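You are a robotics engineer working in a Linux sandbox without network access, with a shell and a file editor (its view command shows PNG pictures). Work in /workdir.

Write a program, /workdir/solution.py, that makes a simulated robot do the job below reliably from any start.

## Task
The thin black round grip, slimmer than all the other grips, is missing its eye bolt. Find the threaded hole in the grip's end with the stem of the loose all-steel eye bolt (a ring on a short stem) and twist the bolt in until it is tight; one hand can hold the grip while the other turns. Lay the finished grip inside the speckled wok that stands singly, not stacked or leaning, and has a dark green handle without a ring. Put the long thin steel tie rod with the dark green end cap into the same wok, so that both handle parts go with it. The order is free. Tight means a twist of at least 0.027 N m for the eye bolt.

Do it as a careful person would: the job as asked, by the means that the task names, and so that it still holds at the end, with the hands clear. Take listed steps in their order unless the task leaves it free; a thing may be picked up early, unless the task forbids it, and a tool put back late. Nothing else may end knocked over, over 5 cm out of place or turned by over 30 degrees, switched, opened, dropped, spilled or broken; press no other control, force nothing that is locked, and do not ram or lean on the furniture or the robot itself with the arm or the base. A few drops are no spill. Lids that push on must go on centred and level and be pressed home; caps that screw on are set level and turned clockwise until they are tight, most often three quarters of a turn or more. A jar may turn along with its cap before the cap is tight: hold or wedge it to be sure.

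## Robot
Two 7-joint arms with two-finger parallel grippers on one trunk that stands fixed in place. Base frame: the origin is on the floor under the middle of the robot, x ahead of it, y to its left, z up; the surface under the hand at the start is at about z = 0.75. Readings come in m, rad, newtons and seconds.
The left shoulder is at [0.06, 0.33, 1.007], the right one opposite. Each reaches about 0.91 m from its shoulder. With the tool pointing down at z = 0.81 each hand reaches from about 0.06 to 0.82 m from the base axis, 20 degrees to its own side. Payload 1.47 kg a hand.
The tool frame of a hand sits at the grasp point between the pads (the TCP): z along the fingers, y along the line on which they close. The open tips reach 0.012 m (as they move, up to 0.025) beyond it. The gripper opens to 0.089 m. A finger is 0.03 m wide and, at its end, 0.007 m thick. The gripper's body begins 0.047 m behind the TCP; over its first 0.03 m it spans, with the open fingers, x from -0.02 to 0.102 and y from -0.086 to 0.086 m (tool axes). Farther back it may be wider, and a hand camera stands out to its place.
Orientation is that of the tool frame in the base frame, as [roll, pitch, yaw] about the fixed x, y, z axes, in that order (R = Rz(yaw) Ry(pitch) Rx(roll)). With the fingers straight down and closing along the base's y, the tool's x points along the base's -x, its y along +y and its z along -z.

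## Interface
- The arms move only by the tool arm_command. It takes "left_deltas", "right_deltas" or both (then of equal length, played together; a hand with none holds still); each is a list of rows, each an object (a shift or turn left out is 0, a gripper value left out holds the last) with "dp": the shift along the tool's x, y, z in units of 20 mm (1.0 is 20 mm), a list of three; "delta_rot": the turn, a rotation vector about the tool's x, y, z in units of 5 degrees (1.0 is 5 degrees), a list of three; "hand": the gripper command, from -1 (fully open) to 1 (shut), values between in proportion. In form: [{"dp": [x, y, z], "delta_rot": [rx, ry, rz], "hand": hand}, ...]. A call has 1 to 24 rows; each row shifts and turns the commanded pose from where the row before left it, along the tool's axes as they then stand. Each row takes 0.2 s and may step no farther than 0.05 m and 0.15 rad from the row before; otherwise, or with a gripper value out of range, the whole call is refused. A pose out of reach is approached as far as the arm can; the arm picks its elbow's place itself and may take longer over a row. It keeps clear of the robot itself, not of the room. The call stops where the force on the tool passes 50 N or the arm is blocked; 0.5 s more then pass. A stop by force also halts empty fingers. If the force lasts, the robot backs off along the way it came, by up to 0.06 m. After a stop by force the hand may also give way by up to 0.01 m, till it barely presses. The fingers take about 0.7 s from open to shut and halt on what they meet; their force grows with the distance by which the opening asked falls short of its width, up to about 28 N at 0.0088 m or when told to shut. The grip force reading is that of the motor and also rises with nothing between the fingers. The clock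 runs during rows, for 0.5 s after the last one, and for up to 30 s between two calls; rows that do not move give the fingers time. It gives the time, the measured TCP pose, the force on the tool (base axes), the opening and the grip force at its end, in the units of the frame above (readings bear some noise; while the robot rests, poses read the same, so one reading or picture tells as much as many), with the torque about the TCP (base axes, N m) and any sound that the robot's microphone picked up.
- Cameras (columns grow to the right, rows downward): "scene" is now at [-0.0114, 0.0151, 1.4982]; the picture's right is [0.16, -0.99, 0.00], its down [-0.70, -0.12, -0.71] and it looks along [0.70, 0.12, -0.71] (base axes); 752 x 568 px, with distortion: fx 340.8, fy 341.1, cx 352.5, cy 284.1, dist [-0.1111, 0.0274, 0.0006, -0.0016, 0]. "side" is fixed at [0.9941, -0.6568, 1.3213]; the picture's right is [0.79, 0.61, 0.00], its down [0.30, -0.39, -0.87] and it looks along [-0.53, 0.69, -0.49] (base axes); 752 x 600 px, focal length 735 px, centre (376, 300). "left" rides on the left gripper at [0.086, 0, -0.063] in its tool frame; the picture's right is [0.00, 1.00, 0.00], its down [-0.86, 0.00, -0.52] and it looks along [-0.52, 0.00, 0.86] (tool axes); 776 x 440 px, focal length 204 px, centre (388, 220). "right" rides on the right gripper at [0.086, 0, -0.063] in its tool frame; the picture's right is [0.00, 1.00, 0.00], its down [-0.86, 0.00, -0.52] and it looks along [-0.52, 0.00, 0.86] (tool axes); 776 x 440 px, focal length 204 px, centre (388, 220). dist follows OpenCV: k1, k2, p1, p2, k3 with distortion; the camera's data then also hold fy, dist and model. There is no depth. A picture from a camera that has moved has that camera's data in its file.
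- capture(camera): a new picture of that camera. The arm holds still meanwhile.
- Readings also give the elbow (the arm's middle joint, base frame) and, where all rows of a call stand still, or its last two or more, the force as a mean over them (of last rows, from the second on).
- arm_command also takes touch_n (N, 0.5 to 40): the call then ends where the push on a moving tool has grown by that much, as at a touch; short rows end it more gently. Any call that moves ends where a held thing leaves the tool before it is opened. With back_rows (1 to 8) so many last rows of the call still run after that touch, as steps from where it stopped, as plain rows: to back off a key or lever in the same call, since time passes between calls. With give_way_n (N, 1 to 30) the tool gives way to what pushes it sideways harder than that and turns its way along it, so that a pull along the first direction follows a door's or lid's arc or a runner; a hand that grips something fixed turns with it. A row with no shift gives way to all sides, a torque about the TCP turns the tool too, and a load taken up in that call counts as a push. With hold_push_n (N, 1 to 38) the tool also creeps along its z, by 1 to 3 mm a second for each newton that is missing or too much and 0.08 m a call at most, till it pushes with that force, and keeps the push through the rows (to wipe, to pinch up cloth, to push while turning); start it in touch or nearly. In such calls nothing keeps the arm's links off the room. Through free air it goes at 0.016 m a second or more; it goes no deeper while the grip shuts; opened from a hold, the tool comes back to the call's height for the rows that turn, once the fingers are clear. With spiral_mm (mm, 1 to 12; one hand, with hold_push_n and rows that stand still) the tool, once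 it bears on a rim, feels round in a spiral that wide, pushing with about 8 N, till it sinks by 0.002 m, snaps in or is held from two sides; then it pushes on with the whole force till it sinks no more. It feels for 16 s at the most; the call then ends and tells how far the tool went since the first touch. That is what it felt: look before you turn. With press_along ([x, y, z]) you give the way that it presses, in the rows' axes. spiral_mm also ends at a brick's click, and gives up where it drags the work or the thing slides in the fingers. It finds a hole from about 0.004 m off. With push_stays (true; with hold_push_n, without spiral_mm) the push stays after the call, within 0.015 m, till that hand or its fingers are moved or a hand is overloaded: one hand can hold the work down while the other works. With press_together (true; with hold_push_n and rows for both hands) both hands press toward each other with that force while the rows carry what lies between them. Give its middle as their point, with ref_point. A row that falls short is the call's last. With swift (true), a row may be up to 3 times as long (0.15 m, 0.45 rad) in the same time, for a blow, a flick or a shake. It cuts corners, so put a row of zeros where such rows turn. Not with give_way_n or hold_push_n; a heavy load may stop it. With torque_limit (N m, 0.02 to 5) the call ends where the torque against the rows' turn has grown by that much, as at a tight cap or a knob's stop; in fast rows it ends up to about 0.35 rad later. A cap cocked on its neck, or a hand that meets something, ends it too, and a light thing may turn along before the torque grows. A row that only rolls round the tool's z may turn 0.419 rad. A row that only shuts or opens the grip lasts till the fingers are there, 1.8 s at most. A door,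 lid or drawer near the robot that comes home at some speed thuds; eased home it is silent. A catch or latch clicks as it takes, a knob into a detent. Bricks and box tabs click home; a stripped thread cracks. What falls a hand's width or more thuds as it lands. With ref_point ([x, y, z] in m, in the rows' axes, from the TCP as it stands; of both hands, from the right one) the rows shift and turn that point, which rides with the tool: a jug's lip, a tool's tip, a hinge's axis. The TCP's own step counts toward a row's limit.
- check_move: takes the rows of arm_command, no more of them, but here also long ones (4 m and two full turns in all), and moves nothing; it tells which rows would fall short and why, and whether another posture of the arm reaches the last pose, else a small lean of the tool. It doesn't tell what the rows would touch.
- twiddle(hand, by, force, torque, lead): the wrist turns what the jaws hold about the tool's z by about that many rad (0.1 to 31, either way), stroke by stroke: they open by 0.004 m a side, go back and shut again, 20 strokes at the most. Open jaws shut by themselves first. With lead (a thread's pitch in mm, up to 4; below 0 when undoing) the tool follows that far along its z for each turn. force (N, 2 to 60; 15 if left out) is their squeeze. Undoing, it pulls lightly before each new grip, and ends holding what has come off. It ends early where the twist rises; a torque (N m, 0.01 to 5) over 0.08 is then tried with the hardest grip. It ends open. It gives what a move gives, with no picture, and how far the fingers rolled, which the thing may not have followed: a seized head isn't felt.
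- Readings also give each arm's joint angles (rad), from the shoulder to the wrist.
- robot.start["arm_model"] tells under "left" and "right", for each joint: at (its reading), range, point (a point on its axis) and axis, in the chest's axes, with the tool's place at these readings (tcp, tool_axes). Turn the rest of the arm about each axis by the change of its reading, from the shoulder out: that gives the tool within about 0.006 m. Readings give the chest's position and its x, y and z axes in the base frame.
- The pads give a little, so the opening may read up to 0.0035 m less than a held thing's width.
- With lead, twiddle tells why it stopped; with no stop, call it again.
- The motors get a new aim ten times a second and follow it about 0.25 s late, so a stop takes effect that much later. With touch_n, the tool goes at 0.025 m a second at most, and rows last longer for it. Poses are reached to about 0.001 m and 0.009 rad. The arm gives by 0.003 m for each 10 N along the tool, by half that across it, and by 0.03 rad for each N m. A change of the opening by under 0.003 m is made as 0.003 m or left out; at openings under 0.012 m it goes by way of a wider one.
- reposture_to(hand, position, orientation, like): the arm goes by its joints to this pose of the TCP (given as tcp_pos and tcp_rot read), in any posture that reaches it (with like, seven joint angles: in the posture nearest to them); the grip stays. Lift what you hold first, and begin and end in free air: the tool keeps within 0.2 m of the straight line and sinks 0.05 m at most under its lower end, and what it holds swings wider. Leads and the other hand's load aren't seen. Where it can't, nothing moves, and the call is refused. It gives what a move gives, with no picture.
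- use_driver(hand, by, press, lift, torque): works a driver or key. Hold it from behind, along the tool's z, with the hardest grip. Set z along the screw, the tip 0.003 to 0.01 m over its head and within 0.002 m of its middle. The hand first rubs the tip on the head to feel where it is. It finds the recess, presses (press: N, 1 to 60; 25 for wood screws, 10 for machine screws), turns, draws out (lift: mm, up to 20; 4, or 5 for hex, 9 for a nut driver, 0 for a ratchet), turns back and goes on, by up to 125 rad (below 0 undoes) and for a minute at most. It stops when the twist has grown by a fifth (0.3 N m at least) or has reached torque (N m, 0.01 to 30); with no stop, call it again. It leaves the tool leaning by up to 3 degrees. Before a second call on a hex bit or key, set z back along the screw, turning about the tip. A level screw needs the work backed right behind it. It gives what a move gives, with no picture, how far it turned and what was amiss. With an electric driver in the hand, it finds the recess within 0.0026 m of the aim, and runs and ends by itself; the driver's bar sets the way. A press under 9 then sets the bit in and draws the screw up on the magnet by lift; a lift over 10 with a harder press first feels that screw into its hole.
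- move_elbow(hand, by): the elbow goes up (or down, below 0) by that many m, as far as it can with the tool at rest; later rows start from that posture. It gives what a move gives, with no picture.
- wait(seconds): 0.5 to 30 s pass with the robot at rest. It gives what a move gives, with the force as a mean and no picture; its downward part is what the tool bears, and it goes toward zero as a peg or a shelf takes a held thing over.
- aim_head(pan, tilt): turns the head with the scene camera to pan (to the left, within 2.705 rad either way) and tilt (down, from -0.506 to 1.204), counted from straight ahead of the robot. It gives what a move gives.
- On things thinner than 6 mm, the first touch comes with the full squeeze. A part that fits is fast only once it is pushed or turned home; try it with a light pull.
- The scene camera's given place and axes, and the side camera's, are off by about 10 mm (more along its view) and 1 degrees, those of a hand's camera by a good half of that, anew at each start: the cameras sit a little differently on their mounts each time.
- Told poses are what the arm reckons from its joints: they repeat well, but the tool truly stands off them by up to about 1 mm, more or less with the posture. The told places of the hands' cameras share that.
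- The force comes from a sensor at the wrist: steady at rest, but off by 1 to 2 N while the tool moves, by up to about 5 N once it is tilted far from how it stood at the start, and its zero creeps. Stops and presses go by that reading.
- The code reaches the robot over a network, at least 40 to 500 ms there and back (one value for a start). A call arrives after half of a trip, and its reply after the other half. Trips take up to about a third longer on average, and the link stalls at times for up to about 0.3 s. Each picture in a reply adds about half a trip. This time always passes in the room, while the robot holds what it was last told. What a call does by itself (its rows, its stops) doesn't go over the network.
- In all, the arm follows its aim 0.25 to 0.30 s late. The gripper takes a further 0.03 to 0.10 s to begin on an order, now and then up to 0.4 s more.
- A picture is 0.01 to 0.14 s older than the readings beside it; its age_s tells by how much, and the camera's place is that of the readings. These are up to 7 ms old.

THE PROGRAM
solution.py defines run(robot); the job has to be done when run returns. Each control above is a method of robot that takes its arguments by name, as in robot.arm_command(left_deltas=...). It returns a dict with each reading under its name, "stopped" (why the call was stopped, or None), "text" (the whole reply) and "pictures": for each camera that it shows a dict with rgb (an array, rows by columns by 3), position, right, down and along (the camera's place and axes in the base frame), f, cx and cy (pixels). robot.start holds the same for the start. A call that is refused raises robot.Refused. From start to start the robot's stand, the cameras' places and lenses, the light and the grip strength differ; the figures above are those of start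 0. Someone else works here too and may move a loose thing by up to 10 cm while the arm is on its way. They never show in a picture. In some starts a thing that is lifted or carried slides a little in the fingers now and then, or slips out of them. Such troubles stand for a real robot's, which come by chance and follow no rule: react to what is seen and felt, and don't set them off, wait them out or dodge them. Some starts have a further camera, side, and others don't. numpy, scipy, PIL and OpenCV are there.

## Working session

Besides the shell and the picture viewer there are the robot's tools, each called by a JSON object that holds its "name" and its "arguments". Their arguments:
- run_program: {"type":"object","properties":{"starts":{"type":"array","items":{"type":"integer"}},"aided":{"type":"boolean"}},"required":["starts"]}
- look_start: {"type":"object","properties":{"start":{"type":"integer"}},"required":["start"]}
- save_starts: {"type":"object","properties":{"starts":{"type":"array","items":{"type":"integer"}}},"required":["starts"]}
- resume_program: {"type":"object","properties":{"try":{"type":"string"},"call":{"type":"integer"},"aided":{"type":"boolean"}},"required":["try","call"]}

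Start 0 reads:
time: 0.0
left_tcp_pos: [0.3546, 0.1665, 1.1153]
left_tcp_rot: [-3.141, 0.002, -3.142]
left_force: [0.0, 0.0, 0.0]
left_ft_torque: [0.0, 0.0, 0.0]
left_grip_width: 0.0888
left_finger_force: 0.0
left_joint angles: [0.916, -0.49, -0.297, 2.054, -0.14, 1.559, -2.487]
left_elbow: [0.0152, 0.4129, 1.289]
right_tcp_pos: [0.4064, -0.2221, 1.0885]
right_tcp_rot: [-3.141, 0.0, 3.141]
right_force: [0.0, 0.0, 0.0]
right_ft_torque: [0.0, 0.0, 0.0]
right_grip_width: 0.0888
right_finger_force: 0.0
right_joint angles: [1.37, -0.613, -0.764, 2.054, -0.408, 1.559, -2.431]
right_elbow: [0.068, -0.4719, 1.2689]
chest position: [0.0, -0.0001, 1.0071]
chest axes: [[1.0, -0.0002, 0.0], [0.0002, 1.0, 0.0], [0.0, 0.0, 1.0]]
head pan, tilt: [0.166, 0.787]
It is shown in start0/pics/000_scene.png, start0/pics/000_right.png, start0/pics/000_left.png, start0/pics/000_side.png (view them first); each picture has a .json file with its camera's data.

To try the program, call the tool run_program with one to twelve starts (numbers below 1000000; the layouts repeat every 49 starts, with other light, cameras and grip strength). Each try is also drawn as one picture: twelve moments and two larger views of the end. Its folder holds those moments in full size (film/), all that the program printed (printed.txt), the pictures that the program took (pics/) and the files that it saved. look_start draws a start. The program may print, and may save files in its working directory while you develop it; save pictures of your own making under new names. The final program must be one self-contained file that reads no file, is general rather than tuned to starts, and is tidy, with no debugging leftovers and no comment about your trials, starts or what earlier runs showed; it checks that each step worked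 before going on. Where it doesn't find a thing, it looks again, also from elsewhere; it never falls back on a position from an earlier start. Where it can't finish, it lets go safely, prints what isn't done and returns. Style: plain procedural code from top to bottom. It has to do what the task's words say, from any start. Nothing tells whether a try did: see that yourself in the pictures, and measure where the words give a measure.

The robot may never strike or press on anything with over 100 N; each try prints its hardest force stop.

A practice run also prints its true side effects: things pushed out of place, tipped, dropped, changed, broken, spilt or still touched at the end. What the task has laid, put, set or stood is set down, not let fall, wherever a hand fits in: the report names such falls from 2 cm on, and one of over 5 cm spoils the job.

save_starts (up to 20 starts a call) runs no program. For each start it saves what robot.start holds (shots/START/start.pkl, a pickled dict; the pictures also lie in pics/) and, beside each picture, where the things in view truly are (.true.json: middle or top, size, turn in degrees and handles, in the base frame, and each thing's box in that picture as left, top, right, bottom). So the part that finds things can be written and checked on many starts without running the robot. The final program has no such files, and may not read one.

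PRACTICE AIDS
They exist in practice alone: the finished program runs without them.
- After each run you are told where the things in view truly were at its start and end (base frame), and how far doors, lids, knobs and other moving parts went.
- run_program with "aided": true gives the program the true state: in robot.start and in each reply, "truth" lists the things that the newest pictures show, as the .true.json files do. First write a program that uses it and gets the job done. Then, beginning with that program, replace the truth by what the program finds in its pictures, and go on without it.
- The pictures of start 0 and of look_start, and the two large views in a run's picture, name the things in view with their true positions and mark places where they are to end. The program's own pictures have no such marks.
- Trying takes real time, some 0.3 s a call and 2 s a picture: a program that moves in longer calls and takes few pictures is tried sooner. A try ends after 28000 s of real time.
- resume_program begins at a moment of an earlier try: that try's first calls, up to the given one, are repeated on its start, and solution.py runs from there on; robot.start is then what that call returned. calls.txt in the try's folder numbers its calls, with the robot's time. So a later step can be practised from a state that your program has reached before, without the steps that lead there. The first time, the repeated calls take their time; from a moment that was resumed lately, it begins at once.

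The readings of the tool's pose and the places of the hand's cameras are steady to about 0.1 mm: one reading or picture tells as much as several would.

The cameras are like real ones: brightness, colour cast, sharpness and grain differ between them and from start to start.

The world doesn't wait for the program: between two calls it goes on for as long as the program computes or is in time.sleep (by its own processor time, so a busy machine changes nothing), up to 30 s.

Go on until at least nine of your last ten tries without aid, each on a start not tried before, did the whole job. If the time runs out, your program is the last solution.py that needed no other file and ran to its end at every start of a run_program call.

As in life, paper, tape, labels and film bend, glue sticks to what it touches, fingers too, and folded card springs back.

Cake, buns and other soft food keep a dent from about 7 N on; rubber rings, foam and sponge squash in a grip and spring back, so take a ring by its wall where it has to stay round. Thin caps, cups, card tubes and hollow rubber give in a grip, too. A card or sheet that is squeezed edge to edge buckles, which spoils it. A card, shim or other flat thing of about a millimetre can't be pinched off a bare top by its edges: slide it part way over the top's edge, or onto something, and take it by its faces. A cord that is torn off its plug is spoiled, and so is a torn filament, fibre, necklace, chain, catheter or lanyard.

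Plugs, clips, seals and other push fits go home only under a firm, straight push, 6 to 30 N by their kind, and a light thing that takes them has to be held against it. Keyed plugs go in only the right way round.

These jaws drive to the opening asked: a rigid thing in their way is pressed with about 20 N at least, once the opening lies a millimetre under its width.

```bash
cd /workdir; ls -laR . | head -60; cat start0/pics/*.json; nproc; free -g; python3 -c "import sys,numpy,scipy,cv2,PIL;print(sys.version,numpy.__version__,scipy.__version__,cv2.__version__,PIL.__version__)"
```

```text
.:
total 16
drwxr-xr-x  4 agent agent 4096 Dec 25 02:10 .
drwxr-xr-x 22 root  root  4096 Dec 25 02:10 ..
drwxr-xr-x  2 agent agent 4096 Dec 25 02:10 pics
drwxr-xr-x  3 agent agent 4096 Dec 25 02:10 start0

./pics:
total 8
drwxr-xr-x 2 agent agent 4096 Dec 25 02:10 .
drwxr-xr-x 4 agent agent 4096 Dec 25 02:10 ..

./start0:
total 12
drwxr-xr-x 3 agent agent 4096 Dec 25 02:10 .
drwxr-xr-x 4 agent agent 4096 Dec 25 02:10 ..
drwxr-xr-x 2 agent agent 4096 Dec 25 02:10 pics

./start0/pics:
total 2136
drwxr-xr-x 2 agent agent   4096 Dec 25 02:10 .
drwxr-xr-x 3 agent agent   4096 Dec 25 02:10 ..
-rw-r--r-- 1 agent agent    191 Jan  1  1970 000_left.json
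-rw-r--r-- 1 agent agent 460998 Jan  1  1970 000_left.png
-rw-r--r-- 1 agent agent    197 Jan  1  1970 000_right.json
-rw-r--r-- 1 agent agent 412471 Jan  1  1970 000_right.png
-rw-r--r-- 1 agent agent    276 Jan  1  1970 000_scene.json
-rw-r--r-- 1 agent agent 589158 Jan  1  1970 000_scene.png
-rw-r--r-- 1 agent agent    197 Jan  1  1970 000_side.json
-rw-r--r-- 1 agent agent 694292 Jan  1  1970 000_side.png
{"position": [0.268, 0.1664, 1.1788], "right": [-0.0032, 1.0, -0.0005], "down": [0.856, 0.0031, 0.517], "along": [0.517, 0.0013, -0.856], "f": 204.2, "cx": 388.0, "cy": 220.0, "age_s": 0.023}{"position": [0.3199, -0.2217, 1.1523], "right": [-0.0022, 1.0, -0.0006], "down": [0.8564, 0.0022, 0.5163], "along": [0.5163, 0.0006, -0.8564], "f": 204.2, "cx": 388.0, "cy": 220.0, "age_s": 0.039}{"position": [-0.0114, 0.0151, 1.4982], "right": [0.1642, -0.9864, 0.0], "down": [-0.6983, -0.1162, -0.7063], "along": [0.6967, 0.116, -0.7079], "f": 340.8, "cx": 352.5, "cy": 284.1, "fy": 341.1, "dist": [-0.1111, 0.0274, 0.0006, -0.0016, 0], "model": "radial", "age_s": 0.05}{"position": [0.9941, -0.6568, 1.3213], "right": [0.7947, 0.607, 0.0], "down": [0.2975, -0.3895, -0.8717], "along": [-0.5291, 0.6927, -0.4901], "f": 735.3, "cx": 376.0, "cy": 300.0, "age_s": 0.054}2
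               total        used        free      shared  buff/cache   available
Mem:               3           0           3           0           0           3
Swap:              0           0           0
3.13.15 (main, Aug  5 2026, 12:25:43) [GCC 15.3.0] 2.3.5 1.16.1 4.12.0 12.3.0
```

View /workdir/start0/pics/000_scene.png

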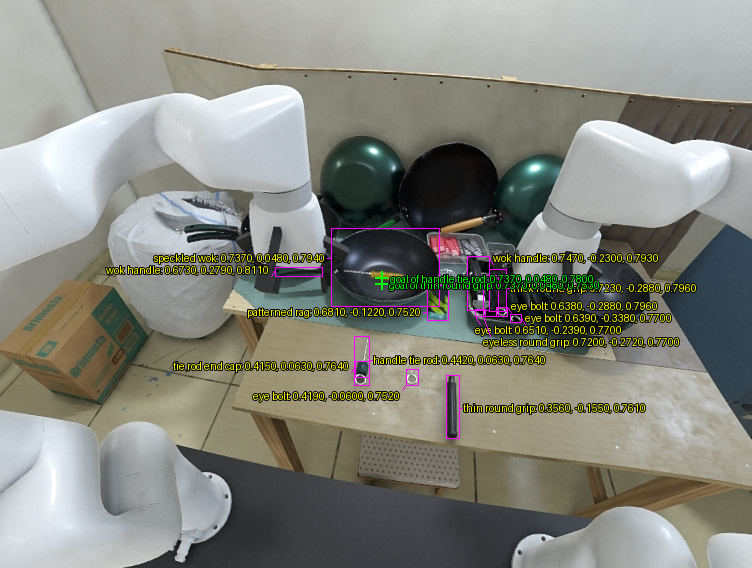

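View /workdir/start0/pics/000_right.png

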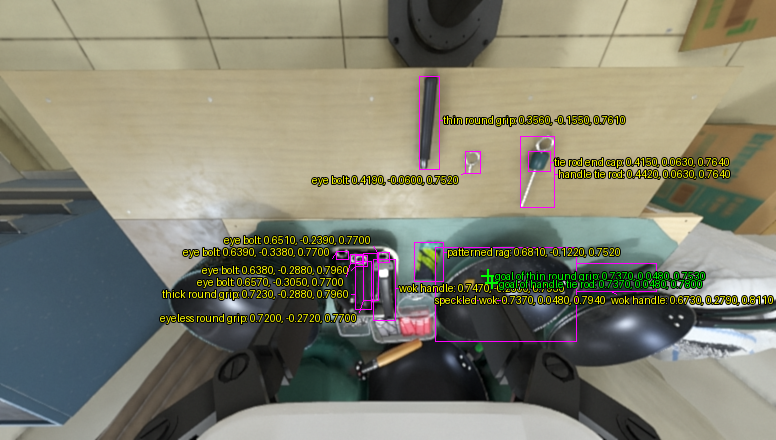

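View /workdir/start0/pics/000_left.png

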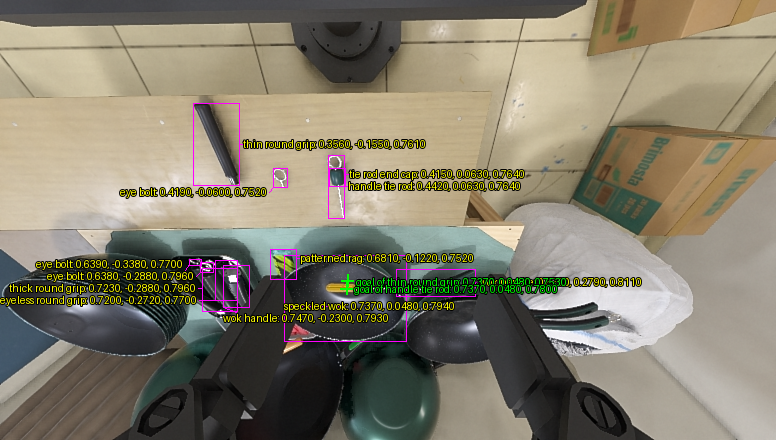

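View /workdir/start0/pics/000_side.png

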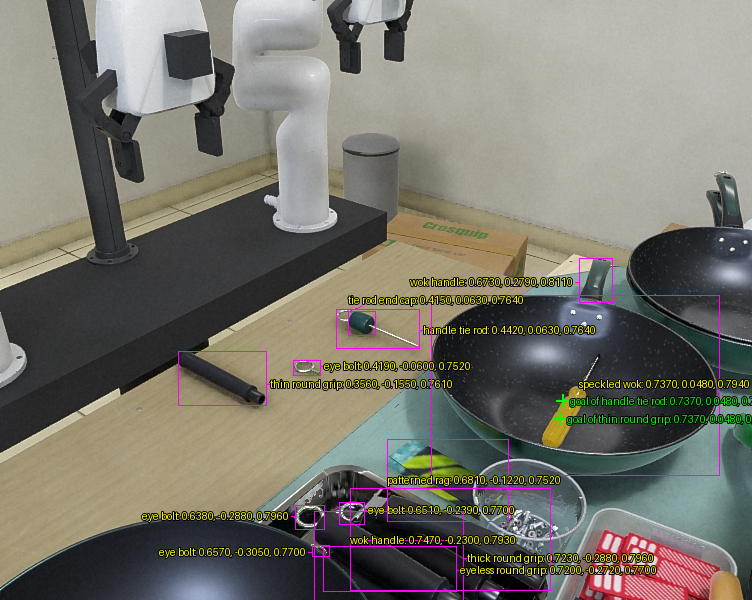

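{"name": "save_starts", "arguments": {"starts": [0,1,2,3,4,5,6,7,8,9,10,11,12,13,14,15,16,17,18,19]}}

```text
shots/0: start.pkl, pics/000_scene.true.json, pics/000_right.true.json, pics/000_left.true.json, pics/000_side.true.json
shots/1: start.pkl, pics/000_scene.true.json, pics/000_right.true.json, pics/000_left.true.json, pics/000_side.true.json
shots/2: start.pkl, pics/000_scene.true.json, pics/000_right.true.json, pics/000_left.true.json, pics/000_side.true.json
shots/3: start.pkl, pics/000_scene.true.json, pics/000_right.true.json, pics/000_left.true.json, pics/000_side.true.json
shots/4: start.pkl, pics/000_scene.true.json, pics/000_right.true.json, pics/000_left.true.json, pics/000_side.true.json
shots/5: start.pkl, pics/000_scene.true.json, pics/000_right.true.json, pics/000_left.true.json, pics/000_side.true.json
shots/6: start.pkl, pics/000_scene.true.json, pics/000_right.true.json, pics/000_left.true.json, pics/000_side.true.json
shots/7: start.pkl, pics/000_scene.true.json, pics/000_right.true.json, pics/000_left.true.json, pics/000_side.true.json
shots/8: start.pkl, pics/000_scene.true.json, pics/000_right.true.json, pics/000_left.true.json, pics/000_side.true.json
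shots/9: start.pkl, pics/000_scene.true.json, pics/000_right.true.json, pics/000_left.true.json, pics/000_side.true.json
shots/10: start.pkl, pics/000_scene.true.json, pics/000_right.true.json, pics/000_left.true.json, pics/000_side.true.json
shots/11: start.pkl, pics/000_scene.true.json, pics/000_right.true.json, pics/000_left.true.json, pics/000_side.true.json
shots/12: start.pkl, pics/000_scene.true.json, pics/000_right.true.json, pics/000_left.true.json, pics/000_side.true.json
shots/13: start.pkl, pics/000_scene.true.json, pics/000_right.true.json, pics/000_left.true.json, pics/000_side.true.json
shots/14: start.pkl, pics/000_scene.true.json, pics/000_right.true.json, pics/000_left.true.json, pics/000_side.true.json
shots/15: start.pkl, pics/000_scene.true.json, pics/000_right.true.json, pics/000_left.true.json, pics/000_side.true.json
shots/16: start.pkl, pics/000_scene.true.json, pics/000_right.true.json, pics/000_left.true.json, pics/000_side.true.json
shots/17: start.pkl, pics/000_scene.true.json, pics/000_right.true.json, pics/000_left.true.json, pics/000_side.true.json
shots/18: start.pkl, pics/000_scene.true.json, pics/000_right.true.json, pics/000_left.true.json, pics/000_side.true.json
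shots/19: start.pkl, pics/000_scene.true.json, pics/000_right.true.json, pics/000_left.true.json, pics/000_side.true.json
```

```bash
cd /workdir; ls -la shots/0 shots/0/pics; cat shots/0/pics/000_scene.true.json; echo; python3 -c "
import pickle
s=pickle.load(open('shots/0/start.pkl','rb'))
for k,v in s.items():
    if k=='pictures':
        for c,p in v.items(): print(c,{a:(b if a!='rgb' else b.shape) for a,b in p.items()})
    else: print(k,repr(v))
"
```

```text
shots/0:
total 4592
drwxr-xr-x  3 agent agent    4096 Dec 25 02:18 .
drwxr-xr-x 22 agent agent    4096 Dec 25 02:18 ..
drwxr-xr-x  2 agent agent    4096 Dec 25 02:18 pics
-rw-r--r--  1 agent agent 4688850 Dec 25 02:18 start.pkl

shots/0/pics:
total 2156
drwxr-xr-x 2 agent agent   4096 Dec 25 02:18 .
drwxr-xr-x 3 agent agent   4096 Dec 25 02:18 ..
-rw-r--r-- 1 agent agent    191 Jan  1  1970 000_left.json
-rw-r--r-- 1 agent agent 459001 Jan  1  1970 000_left.png
-rw-r--r-- 1 agent agent   2732 Jan  1  1970 000_left.true.json
-rw-r--r-- 1 agent agent    197 Jan  1  1970 000_right.json
-rw-r--r-- 1 agent agent 403478 Jan  1  1970 000_right.png
-rw-r--r-- 1 agent agent   2789 Jan  1  1970 000_right.true.json
-rw-r--r-- 1 agent agent    276 Jan  1  1970 000_scene.json
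-rw-r--r-- 1 agent agent 591416 Jan  1  1970 000_scene.png
-rw-r--r-- 1 agent agent   2761 Jan  1  1970 000_scene.true.json
-rw-r--r-- 1 agent agent    197 Jan  1  1970 000_side.json
-rw-r--r-- 1 agent agent 704308 Jan  1  1970 000_side.png
-rw-r--r-- 1 agent agent   2761 Jan  1  1970 000_side.true.json
{"time_s": 0.0, "things": [{"name": "thin round grip", "centre": [0.356, -0.155, 0.761], "size": [0.022, 0.022, 0.148], "yaw": -90.0, "tilt": 90, "foot_top_z": [0.75, 0.772], "box": [446, 375, 459, 438]}, {"name": "wok", "top": [0.737, 0.048, 0.753], "size": [0.15, 0.15], "yaw": -75.0}, {"name": "handle tie rod", "centre": [0.442, 0.063, 0.764], "size": [0.031, 0.006, 0.146], "yaw": -90.0, "tilt": 89, "foot_top_z": [0.757, 0.77], "box": [354, 336, 369, 385]}, {"name": "speckled wok", "centre": [0.737, 0.048, 0.794], "size": [0.318, 0.318, 0.088], "yaw": -75.0, "tilt": 0, "foot_top_z": [0.75, 0.838], "box": [331, 228, 439, 306]}, {"name": "tie rod end cap", "centre": [0.415, 0.063, 0.764], "moves": "slides", "axis": [1.0, 0.0, -0.02], "now": 0.0002, "shut_open": [0.0, 0.08], "box": [355, 361, 369, 377]}, {"name": "eye bolt", "centre": [0.419, -0.06, 0.752], "size": [0.031, 0.006, 0.043], "yaw": -90.0, "tilt": 90, "foot_top_z": [0.749, 0.755], "box": [406, 369, 418, 385]}, {"name": "eye bolt", "centre": [0.638, -0.288, 0.796], "size": [0.031, 0.006, 0.043], "yaw": -90.0, "tilt": 90, "foot_top_z": [0.793, 0.799], "box": [496, 307, 507, 316]}, {"name": "eye bolt", "centre": [0.651, -0.239, 0.77], "size": [0.031, 0.006, 0.043], "yaw": -90.0, "tilt": 90, "foot_top_z": [0.767, 0.773], "box": [475, 309, 485, 316]}, {"name": "eye bolt", "centre": [0.639, -0.338, 0.77], "size": [0.031, 0.006, 0.043], "yaw": -90.0, "tilt": 90, "foot_top_z": [0.767, 0.773], "box": [510, 314, 521, 322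]}, {"name": "eye bolt", "centre": [0.657, -0.305, 0.77], "size": [0.031, 0.006, 0.043], "yaw": -90.0, "tilt": 90, "foot_top_z": [0.767, 0.773]}, {"name": "thick round grip", "centre": [0.723, -0.288, 0.796], "size": [0.032, 0.032, 0.148], "yaw": -90.0, "tilt": 90, "foot_top_z": [0.78, 0.812], "box": [489, 269, 506, 311]}, {"name": "patterned rag", "centre": [0.681, -0.122, 0.752], "corners": [[0.745, -0.099, 0.755], [0.617, -0.091, 0.751], [0.618, -0.146, 0.751], [0.745, -0.154, 0.751]], "top_z": 0.755, "own_corners": [[0.613, -0.136, 0.755], [0.62, -0.1, 0.753], [0.744, -0.109, 0.753], [0.738, -0.145, 0.755]], "lies_open": 0.41, "box": [427, 285, 448, 320]}, {"name": "wok handle", "centre": [0.747, -0.23, 0.793], "size": [0.189, 0.047, 0.06], "yaw": -175.0, "tilt": 6, "foot_top_z": [0.752, 0.833], "handles": [[0.755, -0.229, 0.809]], "box": [467, 256, 489, 310]}, {"name": "wok handle", "centre": [0.673, 0.279, 0.811], "size": [0.189, 0.047, 0.061], "yaw": -74.0, "tilt": 12, "foot_top_z": [0.761, 0.861], "handles": [[0.67, 0.289, 0.826]], "box": [275, 267, 322, 276]}, {"name": "eyeless round grip", "centre": [0.72, -0.272, 0.77], "size": [0.032, 0.032, 0.15], "yaw": -90.0, "tilt": 90, "foot_top_z": [0.754, 0.786], "box": [483, 275, 498, 316]}]}
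stopped None
text 'time: 0.0\nleft_tcp_pos: [0.3546, 0.1665, 1.1153]\nleft_tcp_rot: [-3.141, 0.002, -3.142]\nleft_force: [0.0, 0.0, 0.0]\nleft_ft_torque: [0.0, 0.0, 0.0]\nleft_grip_width: 0.0888\nleft_finger_force: 0.0\nleft_joint angles: [0.916, -0.49, -0.297, 2.054, -0.14, 1.559, -2.487]\nleft_elbow: [0.0152, 0.4129, 1.289]\nright_tcp_pos: [0.4064, -0.2221, 1.0885]\nright_tcp_rot: [-3.141, 0.0, 3.141]\nright_force: [0.0, 0.0, 0.0]\nright_ft_torque: [0.0, 0.0, 0.0]\nright_grip_width: 0.0888\nright_finger_force: 0.0\nright_joint angles: [1.37, -0.613, -0.764, 2.054, -0.408, 1.559, -2.431]\nright_elbow: [0.068, -0.4719, 1.2689]\nchest position: [0.0, -0.0001, 1.0071]\nchest axes: [[1.0, -0.0002, 0.0], [0.0002, 1.0, 0.0], [0.0, 0.0, 1.0]]\nhead pan, tilt: [0.166, 0.787]'
time 0.0
left_tcp_pos [0.3546, 0.1665, 1.1153]
left_tcp_rot [-3.141, 0.002, -3.142]
left_force [0.0, 0.0, 0.0]
left_ft_torque [0.0, 0.0, 0.0]
left_grip_width 0.0888
left_finger_force 0.0
left_joint angles [0.916, -0.49, -0.297, 2.054, -0.14, 1.559, -2.487]
left_elbow [0.0152, 0.4129, 1.289]
right_tcp_pos [0.4064, -0.2221, 1.0885]
right_tcp_rot [-3.141, 0.0, 3.141]
right_force [0.0, 0.0, 0.0]
right_ft_torque [0.0, 0.0, 0.0]
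right_grip_width 0.0888
right_finger_force 0.0
right_joint angles [1.37, -0.613, -0.764, 2.054, -0.408, 1.559, -2.431]
right_elbow [0.068, -0.4719, 1.2689]
chest position [0.0, -0.0001, 1.0071]
chest axes [[1.0, -0.0002, 0.0], [0.0002, 1.0, 0.0], [0.0, 0.0, 1.0]]
head pan, tilt [0.166, 0.787]
scene {'position': array([-0.0114,  0.0151,  1.4982]), 'right': array([ 0.1642, -0.9864,  0.    ]), 'down': array([-0.6983, -0.1162, -0.7063]), 'along': array([ 0.6967,  0.116 , -0.7079]), 'f': 340.8, 'cx': 352.5, 'cy': 284.1, 'fy': 341.1, 'dist': array([-0.1111,  0.0274,  0.0006, -0.0016,  0.    ]), 'model': 'radial', 'age_s': 0.05, 'rgb': (568, 752, 3)}
right {'position': array([ 0.3199, -0.2217,  1.1523]), 'right': array([-2.2e-03,  1.0e+00, -6.0e-04]), 'down': array([0.8564, 0.0022, 0.5163]), 'along': array([ 5.163e-01,  6.000e-04, -8.564e-01]), 'f': 204.2, 'cx': 388.0, 'cy': 220.0, 'age_s': 0.039, 'rgb': (440, 776, 3)}
left {'position': array([0.268 , 0.1664, 1.1788]), 'right': array([-3.2e-03,  1.0e+00, -5.0e-04]), 'down': array([0.856 , 0.0031, 0.517 ]), 'along': array([ 0.517 ,  0.0013, -0.856 ]), 'f': 204.2, 'cx': 388.0, 'cy': 220.0, 'age_s': 0.023, 'rgb': (440, 776, 3)}
side {'position': array([ 0.9941, -0.6568,  1.3213]), 'right': array([0.7947, 0.607 , 0.    ]), 'down': array([ 0.2975, -0.3895, -0.8717]), 'along': array([-0.5291,  0.6927, -0.4901]), 'f': 735.3, 'cx': 376.0, 'cy': 300.0, 'age_s': 0.054, 'rgb': (600, 752, 3)}
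arm_model {'left': {'at': [0.91612, -0.48956, -0.29601, 2.05355, -0.13875, 1.5591, -2.4864], 'range': [[-3.05433, 3.05433], [-2.02458, 2.05949], [-3.05433, 3.05433], [-0.05236, 3.15905], [-3.05433, 3.05433], [-1.65806, 3.10669], [-3.05433, 3.05433]], 'point': [[0.06, 0.33, 0.0], [0.06, 0.33, 0.0], [-0.0239, 0.4393, 0.2586], [0.0152, 0.4135, 0.2822], [0.294, 0.2128, 0.3551], [0.294, 0.2128, 0.3551], [0.3544, 0.1666, 0.2581]], 'axis': [[0.0, 0.0, -1.0], [0.7933, 0.6088, 0.0], [0.2863, -0.3731, -0.8825], [0.602, 0.7866, -0.1372], [-0.7931, 0.609, 0.0113], [0.609, 0.7932, 0.0011], [-0.0011, -0.0006, 1.0]], 'slides': [False, False, False, False, False, False, False], 'tcp': [0.3546, 0.1667, 0.1083], 'tool_axes': [[-1.0, -0.0004, -0.0011], [-0.0004, 1.0, 0.0006], [0.0011, 0.0006, -1.0]]}, 'right': {'at': [1.36939, -0.61244, -0.76393, 2.0539, -0.40893, 1.55788, -2.43107], 'range': [[-3.05433, 3.05433], [-2.02458, 2.05949], [-3.05433, 3.05433], [-0.05236, 3.15905], [-3.05433, 3.05433], [-1.65806, 3.10669], [-3.05433, 3.05433]], 'point': [[0.06, -0.33, 0.0], [0.06, -0.33, 0.0], [0.0263, -0.495, 0.2397], [0.0681, -0.4719, 0.2615], [0.3486, -0.2715, 0.3284], [0.3486, -0.2715, 0.3284], [0.4063, -0.2219, 0.2314]], 'axis': [[0.0, 0.0, 1.0], [-0.9798, 0.2001, 0.0], [-0.115, -0.5633, 0.8182], [-0.5942, 0.6991, 0.3977], [0.7584, 0.6517, -0.0125], [-0.6517, 0.7584, 0.0002], [0.0002, 0.0004, -1.0]], 'slides': [False, False, False, False, False, False, False], 'tcp': [0.4063, -0.2219, 0.0816], 'tool_axes': [[-1.0, 0.0006, -0.0002], [0.0006, 1.0, 0.0004], [0.0002, 0.0004, -1.0]]}}
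```

{"name": "save_starts", "arguments": {"starts": [20,21,22,23,24,25,26,27,28,29]}}

```text
shots/20: start.pkl, pics/000_scene.true.json, pics/000_right.true.json, pics/000_left.true.json, pics/000_side.true.json
shots/21: start.pkl, pics/000_scene.true.json, pics/000_right.true.json, pics/000_left.true.json, pics/000_side.true.json
shots/22: start.pkl, pics/000_scene.true.json, pics/000_right.true.json, pics/000_left.true.json, pics/000_side.true.json
shots/23: start.pkl, pics/000_scene.true.json, pics/000_right.true.json, pics/000_left.true.json, pics/000_side.true.json
shots/24: start.pkl, pics/000_scene.true.json, pics/000_right.true.json, pics/000_left.true.json, pics/000_side.true.json
shots/25: start.pkl, pics/000_scene.true.json, pics/000_right.true.json, pics/000_left.true.json, pics/000_side.true.json
shots/26: start.pkl, pics/000_scene.true.json, pics/000_right.true.json, pics/000_left.true.json, pics/000_side.true.json
shots/27: start.pkl, pics/000_scene.true.json, pics/000_right.true.json, pics/000_left.true.json, pics/000_side.true.json
shots/28: start.pkl, pics/000_scene.true.json, pics/000_right.true.json, pics/000_left.true.json, pics/000_side.true.json
shots/29: start.pkl, pics/000_scene.true.json, pics/000_right.true.json, pics/000_left.true.json, pics/000_side.true.json
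```

```bash
cd /workdir; cat > summ.py <<'E'
import json,pickle,glob,os
for s in range(30):
    st=pickle.load(open(f'shots/{s}/start.pkl','rb'))
    T={}
    for f in glob.glob(f'shots/{s}/pics/*.true.json'):
        for t in json.load(open(f))['things']:
            T[(t['name'],tuple(t.get('centre',t.get('top'))))]=t
    print('---',s,list(st['pictures']),st['left_tcp_pos'],st['right_tcp_pos'],st['chest position'],st['head pan, tilt'])
    for (n,c),t in T.items():
        if n in('thin round grip','handle tie rod','speckled wok') or (n=='eye bolt' and c[2]<0.76) or (n=='wok handle' and t['tilt']>9) or n not in ('eye bolt','wok','wok handle','tie rod end cap','thick round grip','patterned rag','eyeless round grip'):
            print('   ',n,c,t.get('size'),t.get('yaw'),t.get('tilt'))
E
python3 summ.py
```

```text
--- 0 ['scene', 'right', 'left', 'side'] [0.3546, 0.1665, 1.1153] [0.4064, -0.2221, 1.0885] [0.0, -0.0001, 1.0071] [0.166, 0.787]
    thin round grip (0.356, -0.155, 0.761) [0.022, 0.022, 0.148] -90.0 90
    handle tie rod (0.442, 0.063, 0.764) [0.031, 0.006, 0.146] -90.0 89
    speckled wok (0.737, 0.048, 0.794) [0.318, 0.318, 0.088] -75.0 0
    eye bolt (0.419, -0.06, 0.752) [0.031, 0.006, 0.043] -90.0 90
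    wok handle (0.673, 0.279, 0.811) [0.189, 0.047, 0.061] -74.0 12
--- 1 ['scene', 'right', 'left', 'side'] [0.4397, 0.1447, 1.0667] [0.4251, -0.1844, 1.08] [-0.0001, -0.0002, 1.007] [-0.168, 1.051]
    thin round grip (0.306, -0.155, 0.761) [0.022, 0.022, 0.148] -90.0 90
    handle tie rod (0.392, 0.063, 0.764) [0.031, 0.006, 0.146] -90.0 89
    speckled wok (0.687, 0.048, 0.794) [0.318, 0.318, 0.088] -75.0 0
    nut (0.629, 0.195, 0.815) [0.008, 0.007, 0.003] 16.0 62
    wok handle (0.623, 0.28, 0.811) [0.189, 0.047, 0.061] -74.0 12
    eye bolt (0.369, -0.06, 0.752) [0.031, 0.006, 0.043] -90.0 90
--- 2 ['scene', 'right', 'left', 'side'] [0.3931, 0.243, 1.0922] [0.3725, -0.1205, 1.1472] [-0.0002, -0.0002, 1.0071] [0.075, 0.974]
    thin round grip (0.356, -0.055, 0.761) [0.022, 0.022, 0.148] -90.0 90
    handle tie rod (0.442, 0.163, 0.764) [0.031, 0.006, 0.146] -90.0 89
    speckled wok (0.737, 0.148, 0.794) [0.318, 0.318, 0.088] -75.0 0
    eye bolt (0.419, 0.04, 0.752) [0.031, 0.006, 0.043] -90.0 90
    wok handle (0.673, 0.379, 0.811) [0.189, 0.047, 0.061] -74.0 12
--- 3 ['scene', 'right', 'left', 'side'] [0.3968, 0.2378, 1.0979] [0.3627, -0.1489, 1.0867] [-0.0002, 0.0001, 1.007] [-0.18, 0.744]
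    thin round grip (0.406, -0.105, 0.761) [0.022, 0.022, 0.148] -90.0 90
    handle tie rod (0.492, 0.113, 0.764) [0.031, 0.006, 0.146] -90.0 89
    speckled wok (0.787, 0.098, 0.794) [0.318, 0.318, 0.088] -75.0 0
    eye bolt (0.469, -0.01, 0.752) [0.031, 0.006, 0.043] -90.0 90
    nut (0.729, 0.245, 0.815) [0.008, 0.007, 0.003] 16.0 62
    wok handle (0.723, 0.329, 0.811) [0.189, 0.047, 0.061] -74.0 12
--- 4 ['scene', 'right', 'left', 'side'] [0.3623, 0.1498, 1.1385] [0.3773, -0.1023, 1.0855] [0.0002, 0.0, 1.0071] [0.236, 1.014]
    thin round grip (0.306, -0.105, 0.761) [0.022, 0.022, 0.148] -90.0 90
    handle tie rod (0.392, 0.113, 0.764) [0.031, 0.006, 0.146] -90.0 89
    speckled wok (0.687, 0.098, 0.794) [0.318, 0.318, 0.088] -75.0 0
    eye bolt (0.369, -0.01, 0.752) [0.031, 0.006, 0.043] -90.0 90
    wok handle (0.623, 0.33, 0.811) [0.189, 0.047, 0.061] -74.0 12
--- 5 ['scene', 'right', 'left', 'side'] [0.3614, 0.1515, 1.148] [0.3769, -0.1061, 1.0954] [0.0001, -0.0, 1.0071] [-0.04, 0.833]
    thin round grip (0.356, -0.105, 0.761) [0.022, 0.022, 0.148] -90.0 90
    handle tie rod (0.442, 0.113, 0.764) [0.031, 0.006, 0.146] -90.0 89
    speckled wok (0.737, 0.098, 0.794) [0.318, 0.318, 0.088] -75.0 0
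    eye bolt (0.419, -0.01, 0.752) [0.031, 0.006, 0.043] -90.0 90
--- 6 ['scene', 'right', 'left', 'side'] [0.3682, 0.1341, 1.1518] [0.3451, -0.185, 1.1505] [0.0001, 0.0, 1.0069] [-0.049, 0.813]
    thin round grip (0.356, -0.155, 0.761) [0.022, 0.022, 0.148] -90.0 90
    handle tie rod (0.442, 0.063, 0.764) [0.031, 0.006, 0.146] -90.0 89
    speckled wok (0.737, 0.048, 0.794) [0.318, 0.318, 0.088] -74.0 0
    eye bolt (0.419, -0.06, 0.752) [0.031, 0.006, 0.043] -90.0 90
--- 7 ['scene', 'right', 'left', 'side'] [0.3693, 0.1323, 1.1557] [0.3577, -0.1586, 1.1318] [-0.0, -0.0001, 1.007] [0.225, 0.829]
    thin round grip (0.306, -0.155, 0.761) [0.022, 0.022, 0.148] -90.0 90
    handle tie rod (0.392, 0.063, 0.764) [0.031, 0.006, 0.146] -90.0 89
    speckled wok (0.687, 0.048, 0.794) [0.318, 0.318, 0.088] -74.0 0
    eye bolt (0.369, -0.06, 0.752) [0.031, 0.006, 0.043] -90.0 90
    wok handle (0.622, 0.28, 0.811) [0.189, 0.047, 0.061] -74.0 12
--- 8 ['scene', 'right', 'left', 'side'] [0.3369, 0.1997, 1.1135] [0.3771, -0.1047, 1.0818] [-0.0001, -0.0001, 1.007] [0.452, 0.874]
    thin round grip (0.356, -0.055, 0.761) [0.022, 0.022, 0.148] -90.0 90
    handle tie rod (0.442, 0.163, 0.764) [0.031, 0.006, 0.146] -90.0 89
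    speckled wok (0.737, 0.148, 0.794) [0.318, 0.318, 0.088] -75.0 0
    eye bolt (0.419, 0.04, 0.752) [0.031, 0.006, 0.043] -90.0 90
--- 9 ['scene', 'right', 'left', 'side'] [0.3478, 0.1798, 1.1311] [0.3655, -0.142, 1.099] [0.0003, 0.0001, 1.0071] [0.4, 0.794]
    thin round grip (0.406, -0.105, 0.761) [0.022, 0.022, 0.148] -90.0 90
    handle tie rod (0.492, 0.113, 0.764) [0.031, 0.006, 0.146] -90.0 89
    speckled wok (0.787, 0.098, 0.794) [0.318, 0.318, 0.088] -75.0 0
    eye bolt (0.469, -0.01, 0.752) [0.031, 0.006, 0.043] -90.0 90
--- 10 ['scene', 'right', 'left', 'side'] [0.4228, 0.1881, 1.0516] [0.3746, -0.1148, 1.0711] [0.0001, 0.0, 1.007] [0.112, 1.049]
    thin round grip (0.306, -0.105, 0.761) [0.022, 0.022, 0.148] -90.0 90
    handle tie rod (0.392, 0.113, 0.764) [0.031, 0.006, 0.146] -90.0 89
    speckled wok (0.687, 0.098, 0.794) [0.318, 0.318, 0.088] -75.0 0
    eye bolt (0.369, -0.01, 0.752) [0.031, 0.006, 0.043] -90.0 90
    wok handle (0.623, 0.33, 0.811) [0.189, 0.047, 0.061] -74.0 12
    nut (0.661, 0.255, 0.815) [0.008, 0.007, 0.003] 16.0 63
    screwdriver (0.692, 0.127, 0.773) [0.022, 0.022, 0.188] 6.0 96
--- 11 ['scene', 'right', 'left', 'side'] [0.3468, 0.182, 1.1321] [0.3656, -0.1411, 1.0806] [0.0001, -0.0, 1.007] [0.396, 0.941]
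    thin round grip (0.356, -0.105, 0.761) [0.022, 0.022, 0.148] -90.0 90
    handle tie rod (0.442, 0.113, 0.764) [0.031, 0.006, 0.146] -90.0 89
    speckled wok (0.737, 0.098, 0.794) [0.318, 0.318, 0.088] -75.0 0
    eye bolt (0.419, -0.01, 0.752) [0.031, 0.006, 0.043] -90.0 90
--- 12 ['scene', 'right', 'left', 'side'] [0.3668, 0.1372, 1.1198] [0.4291, -0.1743, 1.0591] [0.0001, -0.0002, 1.0069] [-0.051, 0.859]
    thin round grip (0.356, -0.155, 0.761) [0.022, 0.022, 0.148] -90.0 90
    handle tie rod (0.442, 0.063, 0.764) [0.031, 0.006, 0.146] -90.0 89
    speckled wok (0.737, 0.048, 0.794) [0.318, 0.318, 0.088] -75.0 0
    eye bolt (0.419, -0.06, 0.752) [0.031, 0.006, 0.043] -90.0 90
    steel tray (0.725, -0.288, 0.772) [0.172, 0.254, 0.045] -90.0 0
--- 13 ['scene', 'right', 'left', 'side'] [0.3685, 0.1326, 1.0806] [0.3666, -0.1388, 1.1146] [-0.0002, -0.0, 1.007] [0.143, 0.84]
    thin round grip (0.306, -0.155, 0.761) [0.022, 0.022, 0.148] -90.0 90
    handle tie rod (0.392, 0.063, 0.764) [0.031, 0.006, 0.146] -90.0 89
    speckled wok (0.687, 0.048, 0.794) [0.318, 0.318, 0.088] -75.0 0
    eye bolt (0.369, -0.06, 0.752) [0.031, 0.006, 0.043] -90.0 90
    nut (0.629, 0.195, 0.815) [0.008, 0.007, 0.003] 16.0 62
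    wok handle (0.623, 0.28, 0.811) [0.189, 0.047, 0.061] -74.0 12
--- 14 ['scene', 'right', 'left', 'side'] [0.3942, 0.2425, 1.0807] [0.3785, -0.1009, 1.1256] [0.0001, -0.0001, 1.007] [0.318, 1.019]
    thin round grip (0.356, -0.055, 0.761) [0.022, 0.022, 0.148] -90.0 90
    handle tie rod (0.442, 0.163, 0.764) [0.031, 0.006, 0.146] -90.0 89
    speckled wok (0.737, 0.148, 0.794) [0.318, 0.318, 0.088] -74.0 0
    eye bolt (0.419, 0.04, 0.752) [0.031, 0.006, 0.043] -90.0 90
    wok handle (0.672, 0.38, 0.811) [0.189, 0.047, 0.061] -74.0 12
--- 15 ['scene', 'right', 'left', 'side'] [0.3366, 0.201, 1.1455] [0.3753, -0.1129, 1.0978] [-0.0001, -0.0001, 1.007] [-0.089, 0.967]
    thin round grip (0.406, -0.105, 0.761) [0.022, 0.022, 0.148] -90.0 90
    handle tie rod (0.492, 0.113, 0.764) [0.031, 0.006, 0.146] -90.0 89
    speckled wok (0.787, 0.098, 0.794) [0.318, 0.318, 0.088] -75.0 0
    eye bolt (0.469, -0.01, 0.752) [0.031, 0.006, 0.043] -90.0 90
--- 16 ['scene', 'right', 'left', 'side'] [0.3446, 0.1855, 1.138] [0.3675, -0.1359, 1.0849] [0.0001, -0.0, 1.0072] [0.422, 1.044]
    thin round grip (0.306, -0.105, 0.761) [0.022, 0.022, 0.148] -90.0 90
    handle tie rod (0.392, 0.113, 0.764) [0.031, 0.006, 0.146] -90.0 89
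    speckled wok (0.687, 0.098, 0.794) [0.318, 0.318, 0.088] -75.0 0
    eye bolt (0.369, -0.01, 0.752) [0.031, 0.006, 0.043] -90.0 90
    nut (0.629, 0.245, 0.815) [0.008, 0.007, 0.003] 16.0 62
    wok handle (0.623, 0.33, 0.811) [0.189, 0.047, 0.061] -74.0 12
--- 17 ['scene', 'right', 'left', 'side'] [0.353, 0.1696, 1.0937] [0.3684, -0.1331, 1.0914] [0.0001, -0.0, 1.0068] [0.188, 1.007]
    thin round grip (0.356, -0.105, 0.761) [0.022, 0.022, 0.148] -90.0 90
    handle tie rod (0.442, 0.113, 0.764) [0.031, 0.006, 0.146] -90.0 89
    speckled wok (0.737, 0.098, 0.794) [0.318, 0.318, 0.088] -75.0 0
    eye bolt (0.419, -0.01, 0.752) [0.031, 0.006, 0.043] -90.0 90
    wok handle (0.673, 0.329, 0.811) [0.189, 0.047, 0.061] -74.0 12
--- 18 ['scene', 'right', 'left', 'side'] [0.415, 0.2054, 1.0516] [0.3529, -0.1696, 1.1428] [-0.0001, -0.0001, 1.0071] [0.096, 0.843]
    thin round grip (0.356, -0.155, 0.761) [0.022, 0.022, 0.148] -90.0 90
    handle tie rod (0.442, 0.063, 0.764) [0.031, 0.006, 0.146] -90.0 89
    speckled wok (0.737, 0.048, 0.794) [0.318, 0.318, 0.088] -74.0 0
    wok handle (0.672, 0.28, 0.811) [0.189, 0.047, 0.061] -74.0 12
    eye bolt (0.419, -0.06, 0.752) [0.031, 0.006, 0.043] -90.0 90
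--- 19 ['scene', 'right', 'left', 'side'] [0.3534, 0.1685, 1.1071] [0.4011, -0.231, 1.0871] [0.0, 0.0001, 1.0071] [-0.079, 1.065]
    thin round grip (0.306, -0.155, 0.761) [0.022, 0.022, 0.148] -90.0 90
    handle tie rod (0.392, 0.063, 0.764) [0.031, 0.006, 0.146] -90.0 89
    speckled wok (0.687, 0.048, 0.794) [0.318, 0.318, 0.088] -75.0 0
    eye bolt (0.369, -0.06, 0.752) [0.031, 0.006, 0.043] -90.0 90
    wok handle (0.623, 0.28, 0.811) [0.189, 0.047, 0.061] -74.0 12
    wok handle (0.684, -0.342, 0.798) [0.189, 0.047, 0.061] 3.0 61
--- 20 ['scene', 'right', 'left', 'side'] [0.395, 0.2415, 1.0541] [0.3854, -0.0683, 1.0688] [-0.0001, -0.0, 1.0069] [0.361, 0.941]
    thin round grip (0.356, -0.055, 0.761) [0.022, 0.022, 0.148] -90.0 90
    handle tie rod (0.442, 0.163, 0.764) [0.031, 0.006, 0.146] -90.0 89
    speckled wok (0.737, 0.148, 0.794) [0.318, 0.318, 0.088] -75.0 0
    eye bolt (0.419, 0.04, 0.752) [0.031, 0.006, 0.043] -90.0 90
    wok handle (0.673, 0.379, 0.811) [0.189, 0.047, 0.061] -74.0 12
    nut (0.711, 0.305, 0.815) [0.008, 0.007, 0.003] 16.0 63
--- 21 ['scene', 'right', 'left', 'side'] [0.4092, 0.2164, 1.0773] [0.3746, -0.1144, 1.1208] [0.0002, 0.0001, 1.0069] [-0.115, 0.815]
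    thin round grip (0.406, -0.105, 0.761) [0.022, 0.022, 0.148] -90.0 90
    handle tie rod (0.492, 0.113, 0.764) [0.031, 0.006, 0.146] -90.0 89
    speckled wok (0.787, 0.098, 0.794) [0.318, 0.318, 0.088] -75.0 0
    eye bolt (0.469, -0.01, 0.752) [0.031, 0.006, 0.043] -90.0 90
    wok handle (0.723, 0.329, 0.811) [0.189, 0.047, 0.061] -74.0 12
    nut (0.761, 0.255, 0.815) [0.008, 0.007, 0.003] 16.0 63
--- 22 ['scene', 'right', 'left', 'side'] [0.4243, 0.1838, 1.0621] [0.382, -0.0862, 1.1554] [-0.0, -0.0002, 1.0072] [0.089, 1.009]
    thin round grip (0.306, -0.105, 0.761) [0.022, 0.022, 0.148] -90.0 90
    handle tie rod (0.392, 0.113, 0.764) [0.031, 0.006, 0.146] -90.0 89
    speckled wok (0.687, 0.098, 0.794) [0.318, 0.318, 0.088] -74.0 0
    nut (0.628, 0.245, 0.815) [0.008, 0.007, 0.003] 16.0 62
    wok handle (0.622, 0.33, 0.811) [0.189, 0.047, 0.061] -74.0 12
    eye bolt (0.369, -0.01, 0.752) [0.031, 0.006, 0.043] -90.0 90
    screwdriver (0.692, 0.128, 0.773) [0.022, 0.022, 0.188] 6.0 96
--- 23 ['scene', 'right', 'left', 'side'] [0.3378, 0.1968, 1.1352] [0.4627, -0.1713, 1.0652] [-0.0001, -0.0, 1.0069] [0.33, 0.942]
    thin round grip (0.356, -0.105, 0.761) [0.022, 0.022, 0.148] -90.0 90
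    handle tie rod (0.442, 0.113, 0.764) [0.031, 0.006, 0.146] -90.0 89
    speckled wok (0.737, 0.098, 0.794) [0.318, 0.318, 0.088] -74.0 0
    eye bolt (0.419, -0.01, 0.752) [0.031, 0.006, 0.043] -90.0 90
    wok handle (0.734, -0.292, 0.798) [0.189, 0.047, 0.061] 3.0 61
--- 24 ['scene', 'right', 'left', 'side'] [0.3749, 0.1125, 1.1131] [0.3584, -0.1583, 1.1116] [0.0001, 0.0001, 1.0069] [0.353, 0.96]
    thin round grip (0.356, -0.155, 0.761) [0.022, 0.022, 0.148] -90.0 90
    handle tie rod (0.442, 0.063, 0.764) [0.031, 0.006, 0.146] -90.0 89
    speckled wok (0.737, 0.048, 0.794) [0.318, 0.318, 0.088] -74.0 0
    eye bolt (0.419, -0.06, 0.752) [0.031, 0.006, 0.043] -90.0 90
    wok handle (0.672, 0.28, 0.811) [0.189, 0.047, 0.061] -74.0 12
--- 25 ['scene', 'right', 'left', 'side'] [0.3695, 0.129, 1.1378] [0.3649, -0.144, 1.0962] [-0.0, 0.0, 1.0071] [0.066, 0.927]
    thin round grip (0.306, -0.155, 0.761) [0.022, 0.022, 0.148] -90.0 90
    handle tie rod (0.392, 0.063, 0.764) [0.031, 0.006, 0.146] -90.0 89
    speckled wok (0.687, 0.048, 0.794) [0.318, 0.318, 0.088] -75.0 0
    eye bolt (0.369, -0.06, 0.752) [0.031, 0.006, 0.043] -90.0 90
    nut (0.629, 0.195, 0.815) [0.008, 0.007, 0.003] 16.0 62
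    wok handle (0.623, 0.28, 0.811) [0.189, 0.047, 0.061] -74.0 12
    nut (0.661, 0.205, 0.815) [0.008, 0.007, 0.003] 16.0 63
--- 26 ['scene', 'right', 'left', 'side'] [0.366, 0.2834, 1.1256] [0.3857, -0.0693, 1.1192] [0.0001, -0.0001, 1.007] [0.002, 0.958]
    thin round grip (0.356, -0.055, 0.761) [0.022, 0.022, 0.148] -90.0 90
    handle tie rod (0.442, 0.163, 0.764) [0.031, 0.006, 0.146] -90.0 89
    speckled wok (0.737, 0.148, 0.794) [0.318, 0.318, 0.088] -75.0 0
    eye bolt (0.419, 0.04, 0.752) [0.031, 0.006, 0.043] -90.0 90
    nut (0.679, 0.295, 0.815) [0.008, 0.007, 0.003] 16.0 62
    wok handle (0.673, 0.379, 0.811) [0.189, 0.047, 0.061] -74.0 12
--- 27 ['scene', 'right', 'left', 'side'] [0.4178, 0.1996, 1.0501] [0.3799, -0.0961, 1.1283] [-0.0001, -0.0001, 1.0069] [0.271, 0.841]
    thin round grip (0.406, -0.105, 0.761) [0.022, 0.022, 0.148] -90.0 90
    handle tie rod (0.492, 0.113, 0.764) [0.031, 0.006, 0.146] -90.0 89
    speckled wok (0.787, 0.098, 0.794) [0.318, 0.318, 0.088] -75.0 0
    eye bolt (0.469, -0.01, 0.752) [0.031, 0.006, 0.043] -90.0 90
    wok handle (0.723, 0.329, 0.811) [0.189, 0.047, 0.061] -74.0 12
--- 28 ['scene', 'right', 'left', 'side'] [0.3539, 0.168, 1.1191] [0.3733, -0.119, 1.1227] [0.0, 0.0001, 1.007] [-0.023, 1.063]
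    thin round grip (0.306, -0.105, 0.761) [0.022, 0.022, 0.148] -90.0 90
    handle tie rod (0.392, 0.113, 0.764) [0.031, 0.006, 0.146] -90.0 89
    speckled wok (0.687, 0.098, 0.794) [0.318, 0.318, 0.088] -75.0 0
    eye bolt (0.369, -0.01, 0.752) [0.031, 0.006, 0.043] -90.0 90
    nut (0.629, 0.245, 0.815) [0.008, 0.007, 0.003] 16.0 62
    wok handle (0.623, 0.33, 0.811) [0.189, 0.047, 0.061] -74.0 12
--- 29 ['scene', 'right', 'left', 'side'] [0.3338, 0.2047, 1.1325] [0.3675, -0.1351, 1.1477] [-0.0, -0.0002, 1.0069] [0.077, 0.911]
    thin round grip (0.356, -0.105, 0.761) [0.022, 0.022, 0.148] -90.0 90
    handle tie rod (0.442, 0.113, 0.764) [0.031, 0.006, 0.146] -90.0 89
    speckled wok (0.737, 0.098, 0.794) [0.318, 0.318, 0.088] -75.0 0
    eye bolt (0.419, -0.01, 0.752) [0.031, 0.006, 0.043] -90.0 90
```

```bash
cd /workdir; mkdir -p view; python3 -c "
import cv2,numpy as np
for k in range(3):
    ims=[cv2.imread(f'shots/{s}/pics/000_scene.png') for s in range(k*6,k*6+6)]
    ims=[cv2.resize(i,(752,568)) for i in ims]
    cv2.imwrite(f'view/m{k}.png',np.vstack([np.hstack(ims[:2]),np.hstack(ims[2:4]),np.hstack(ims[4:])]))
"
```

```text
(no output)
```

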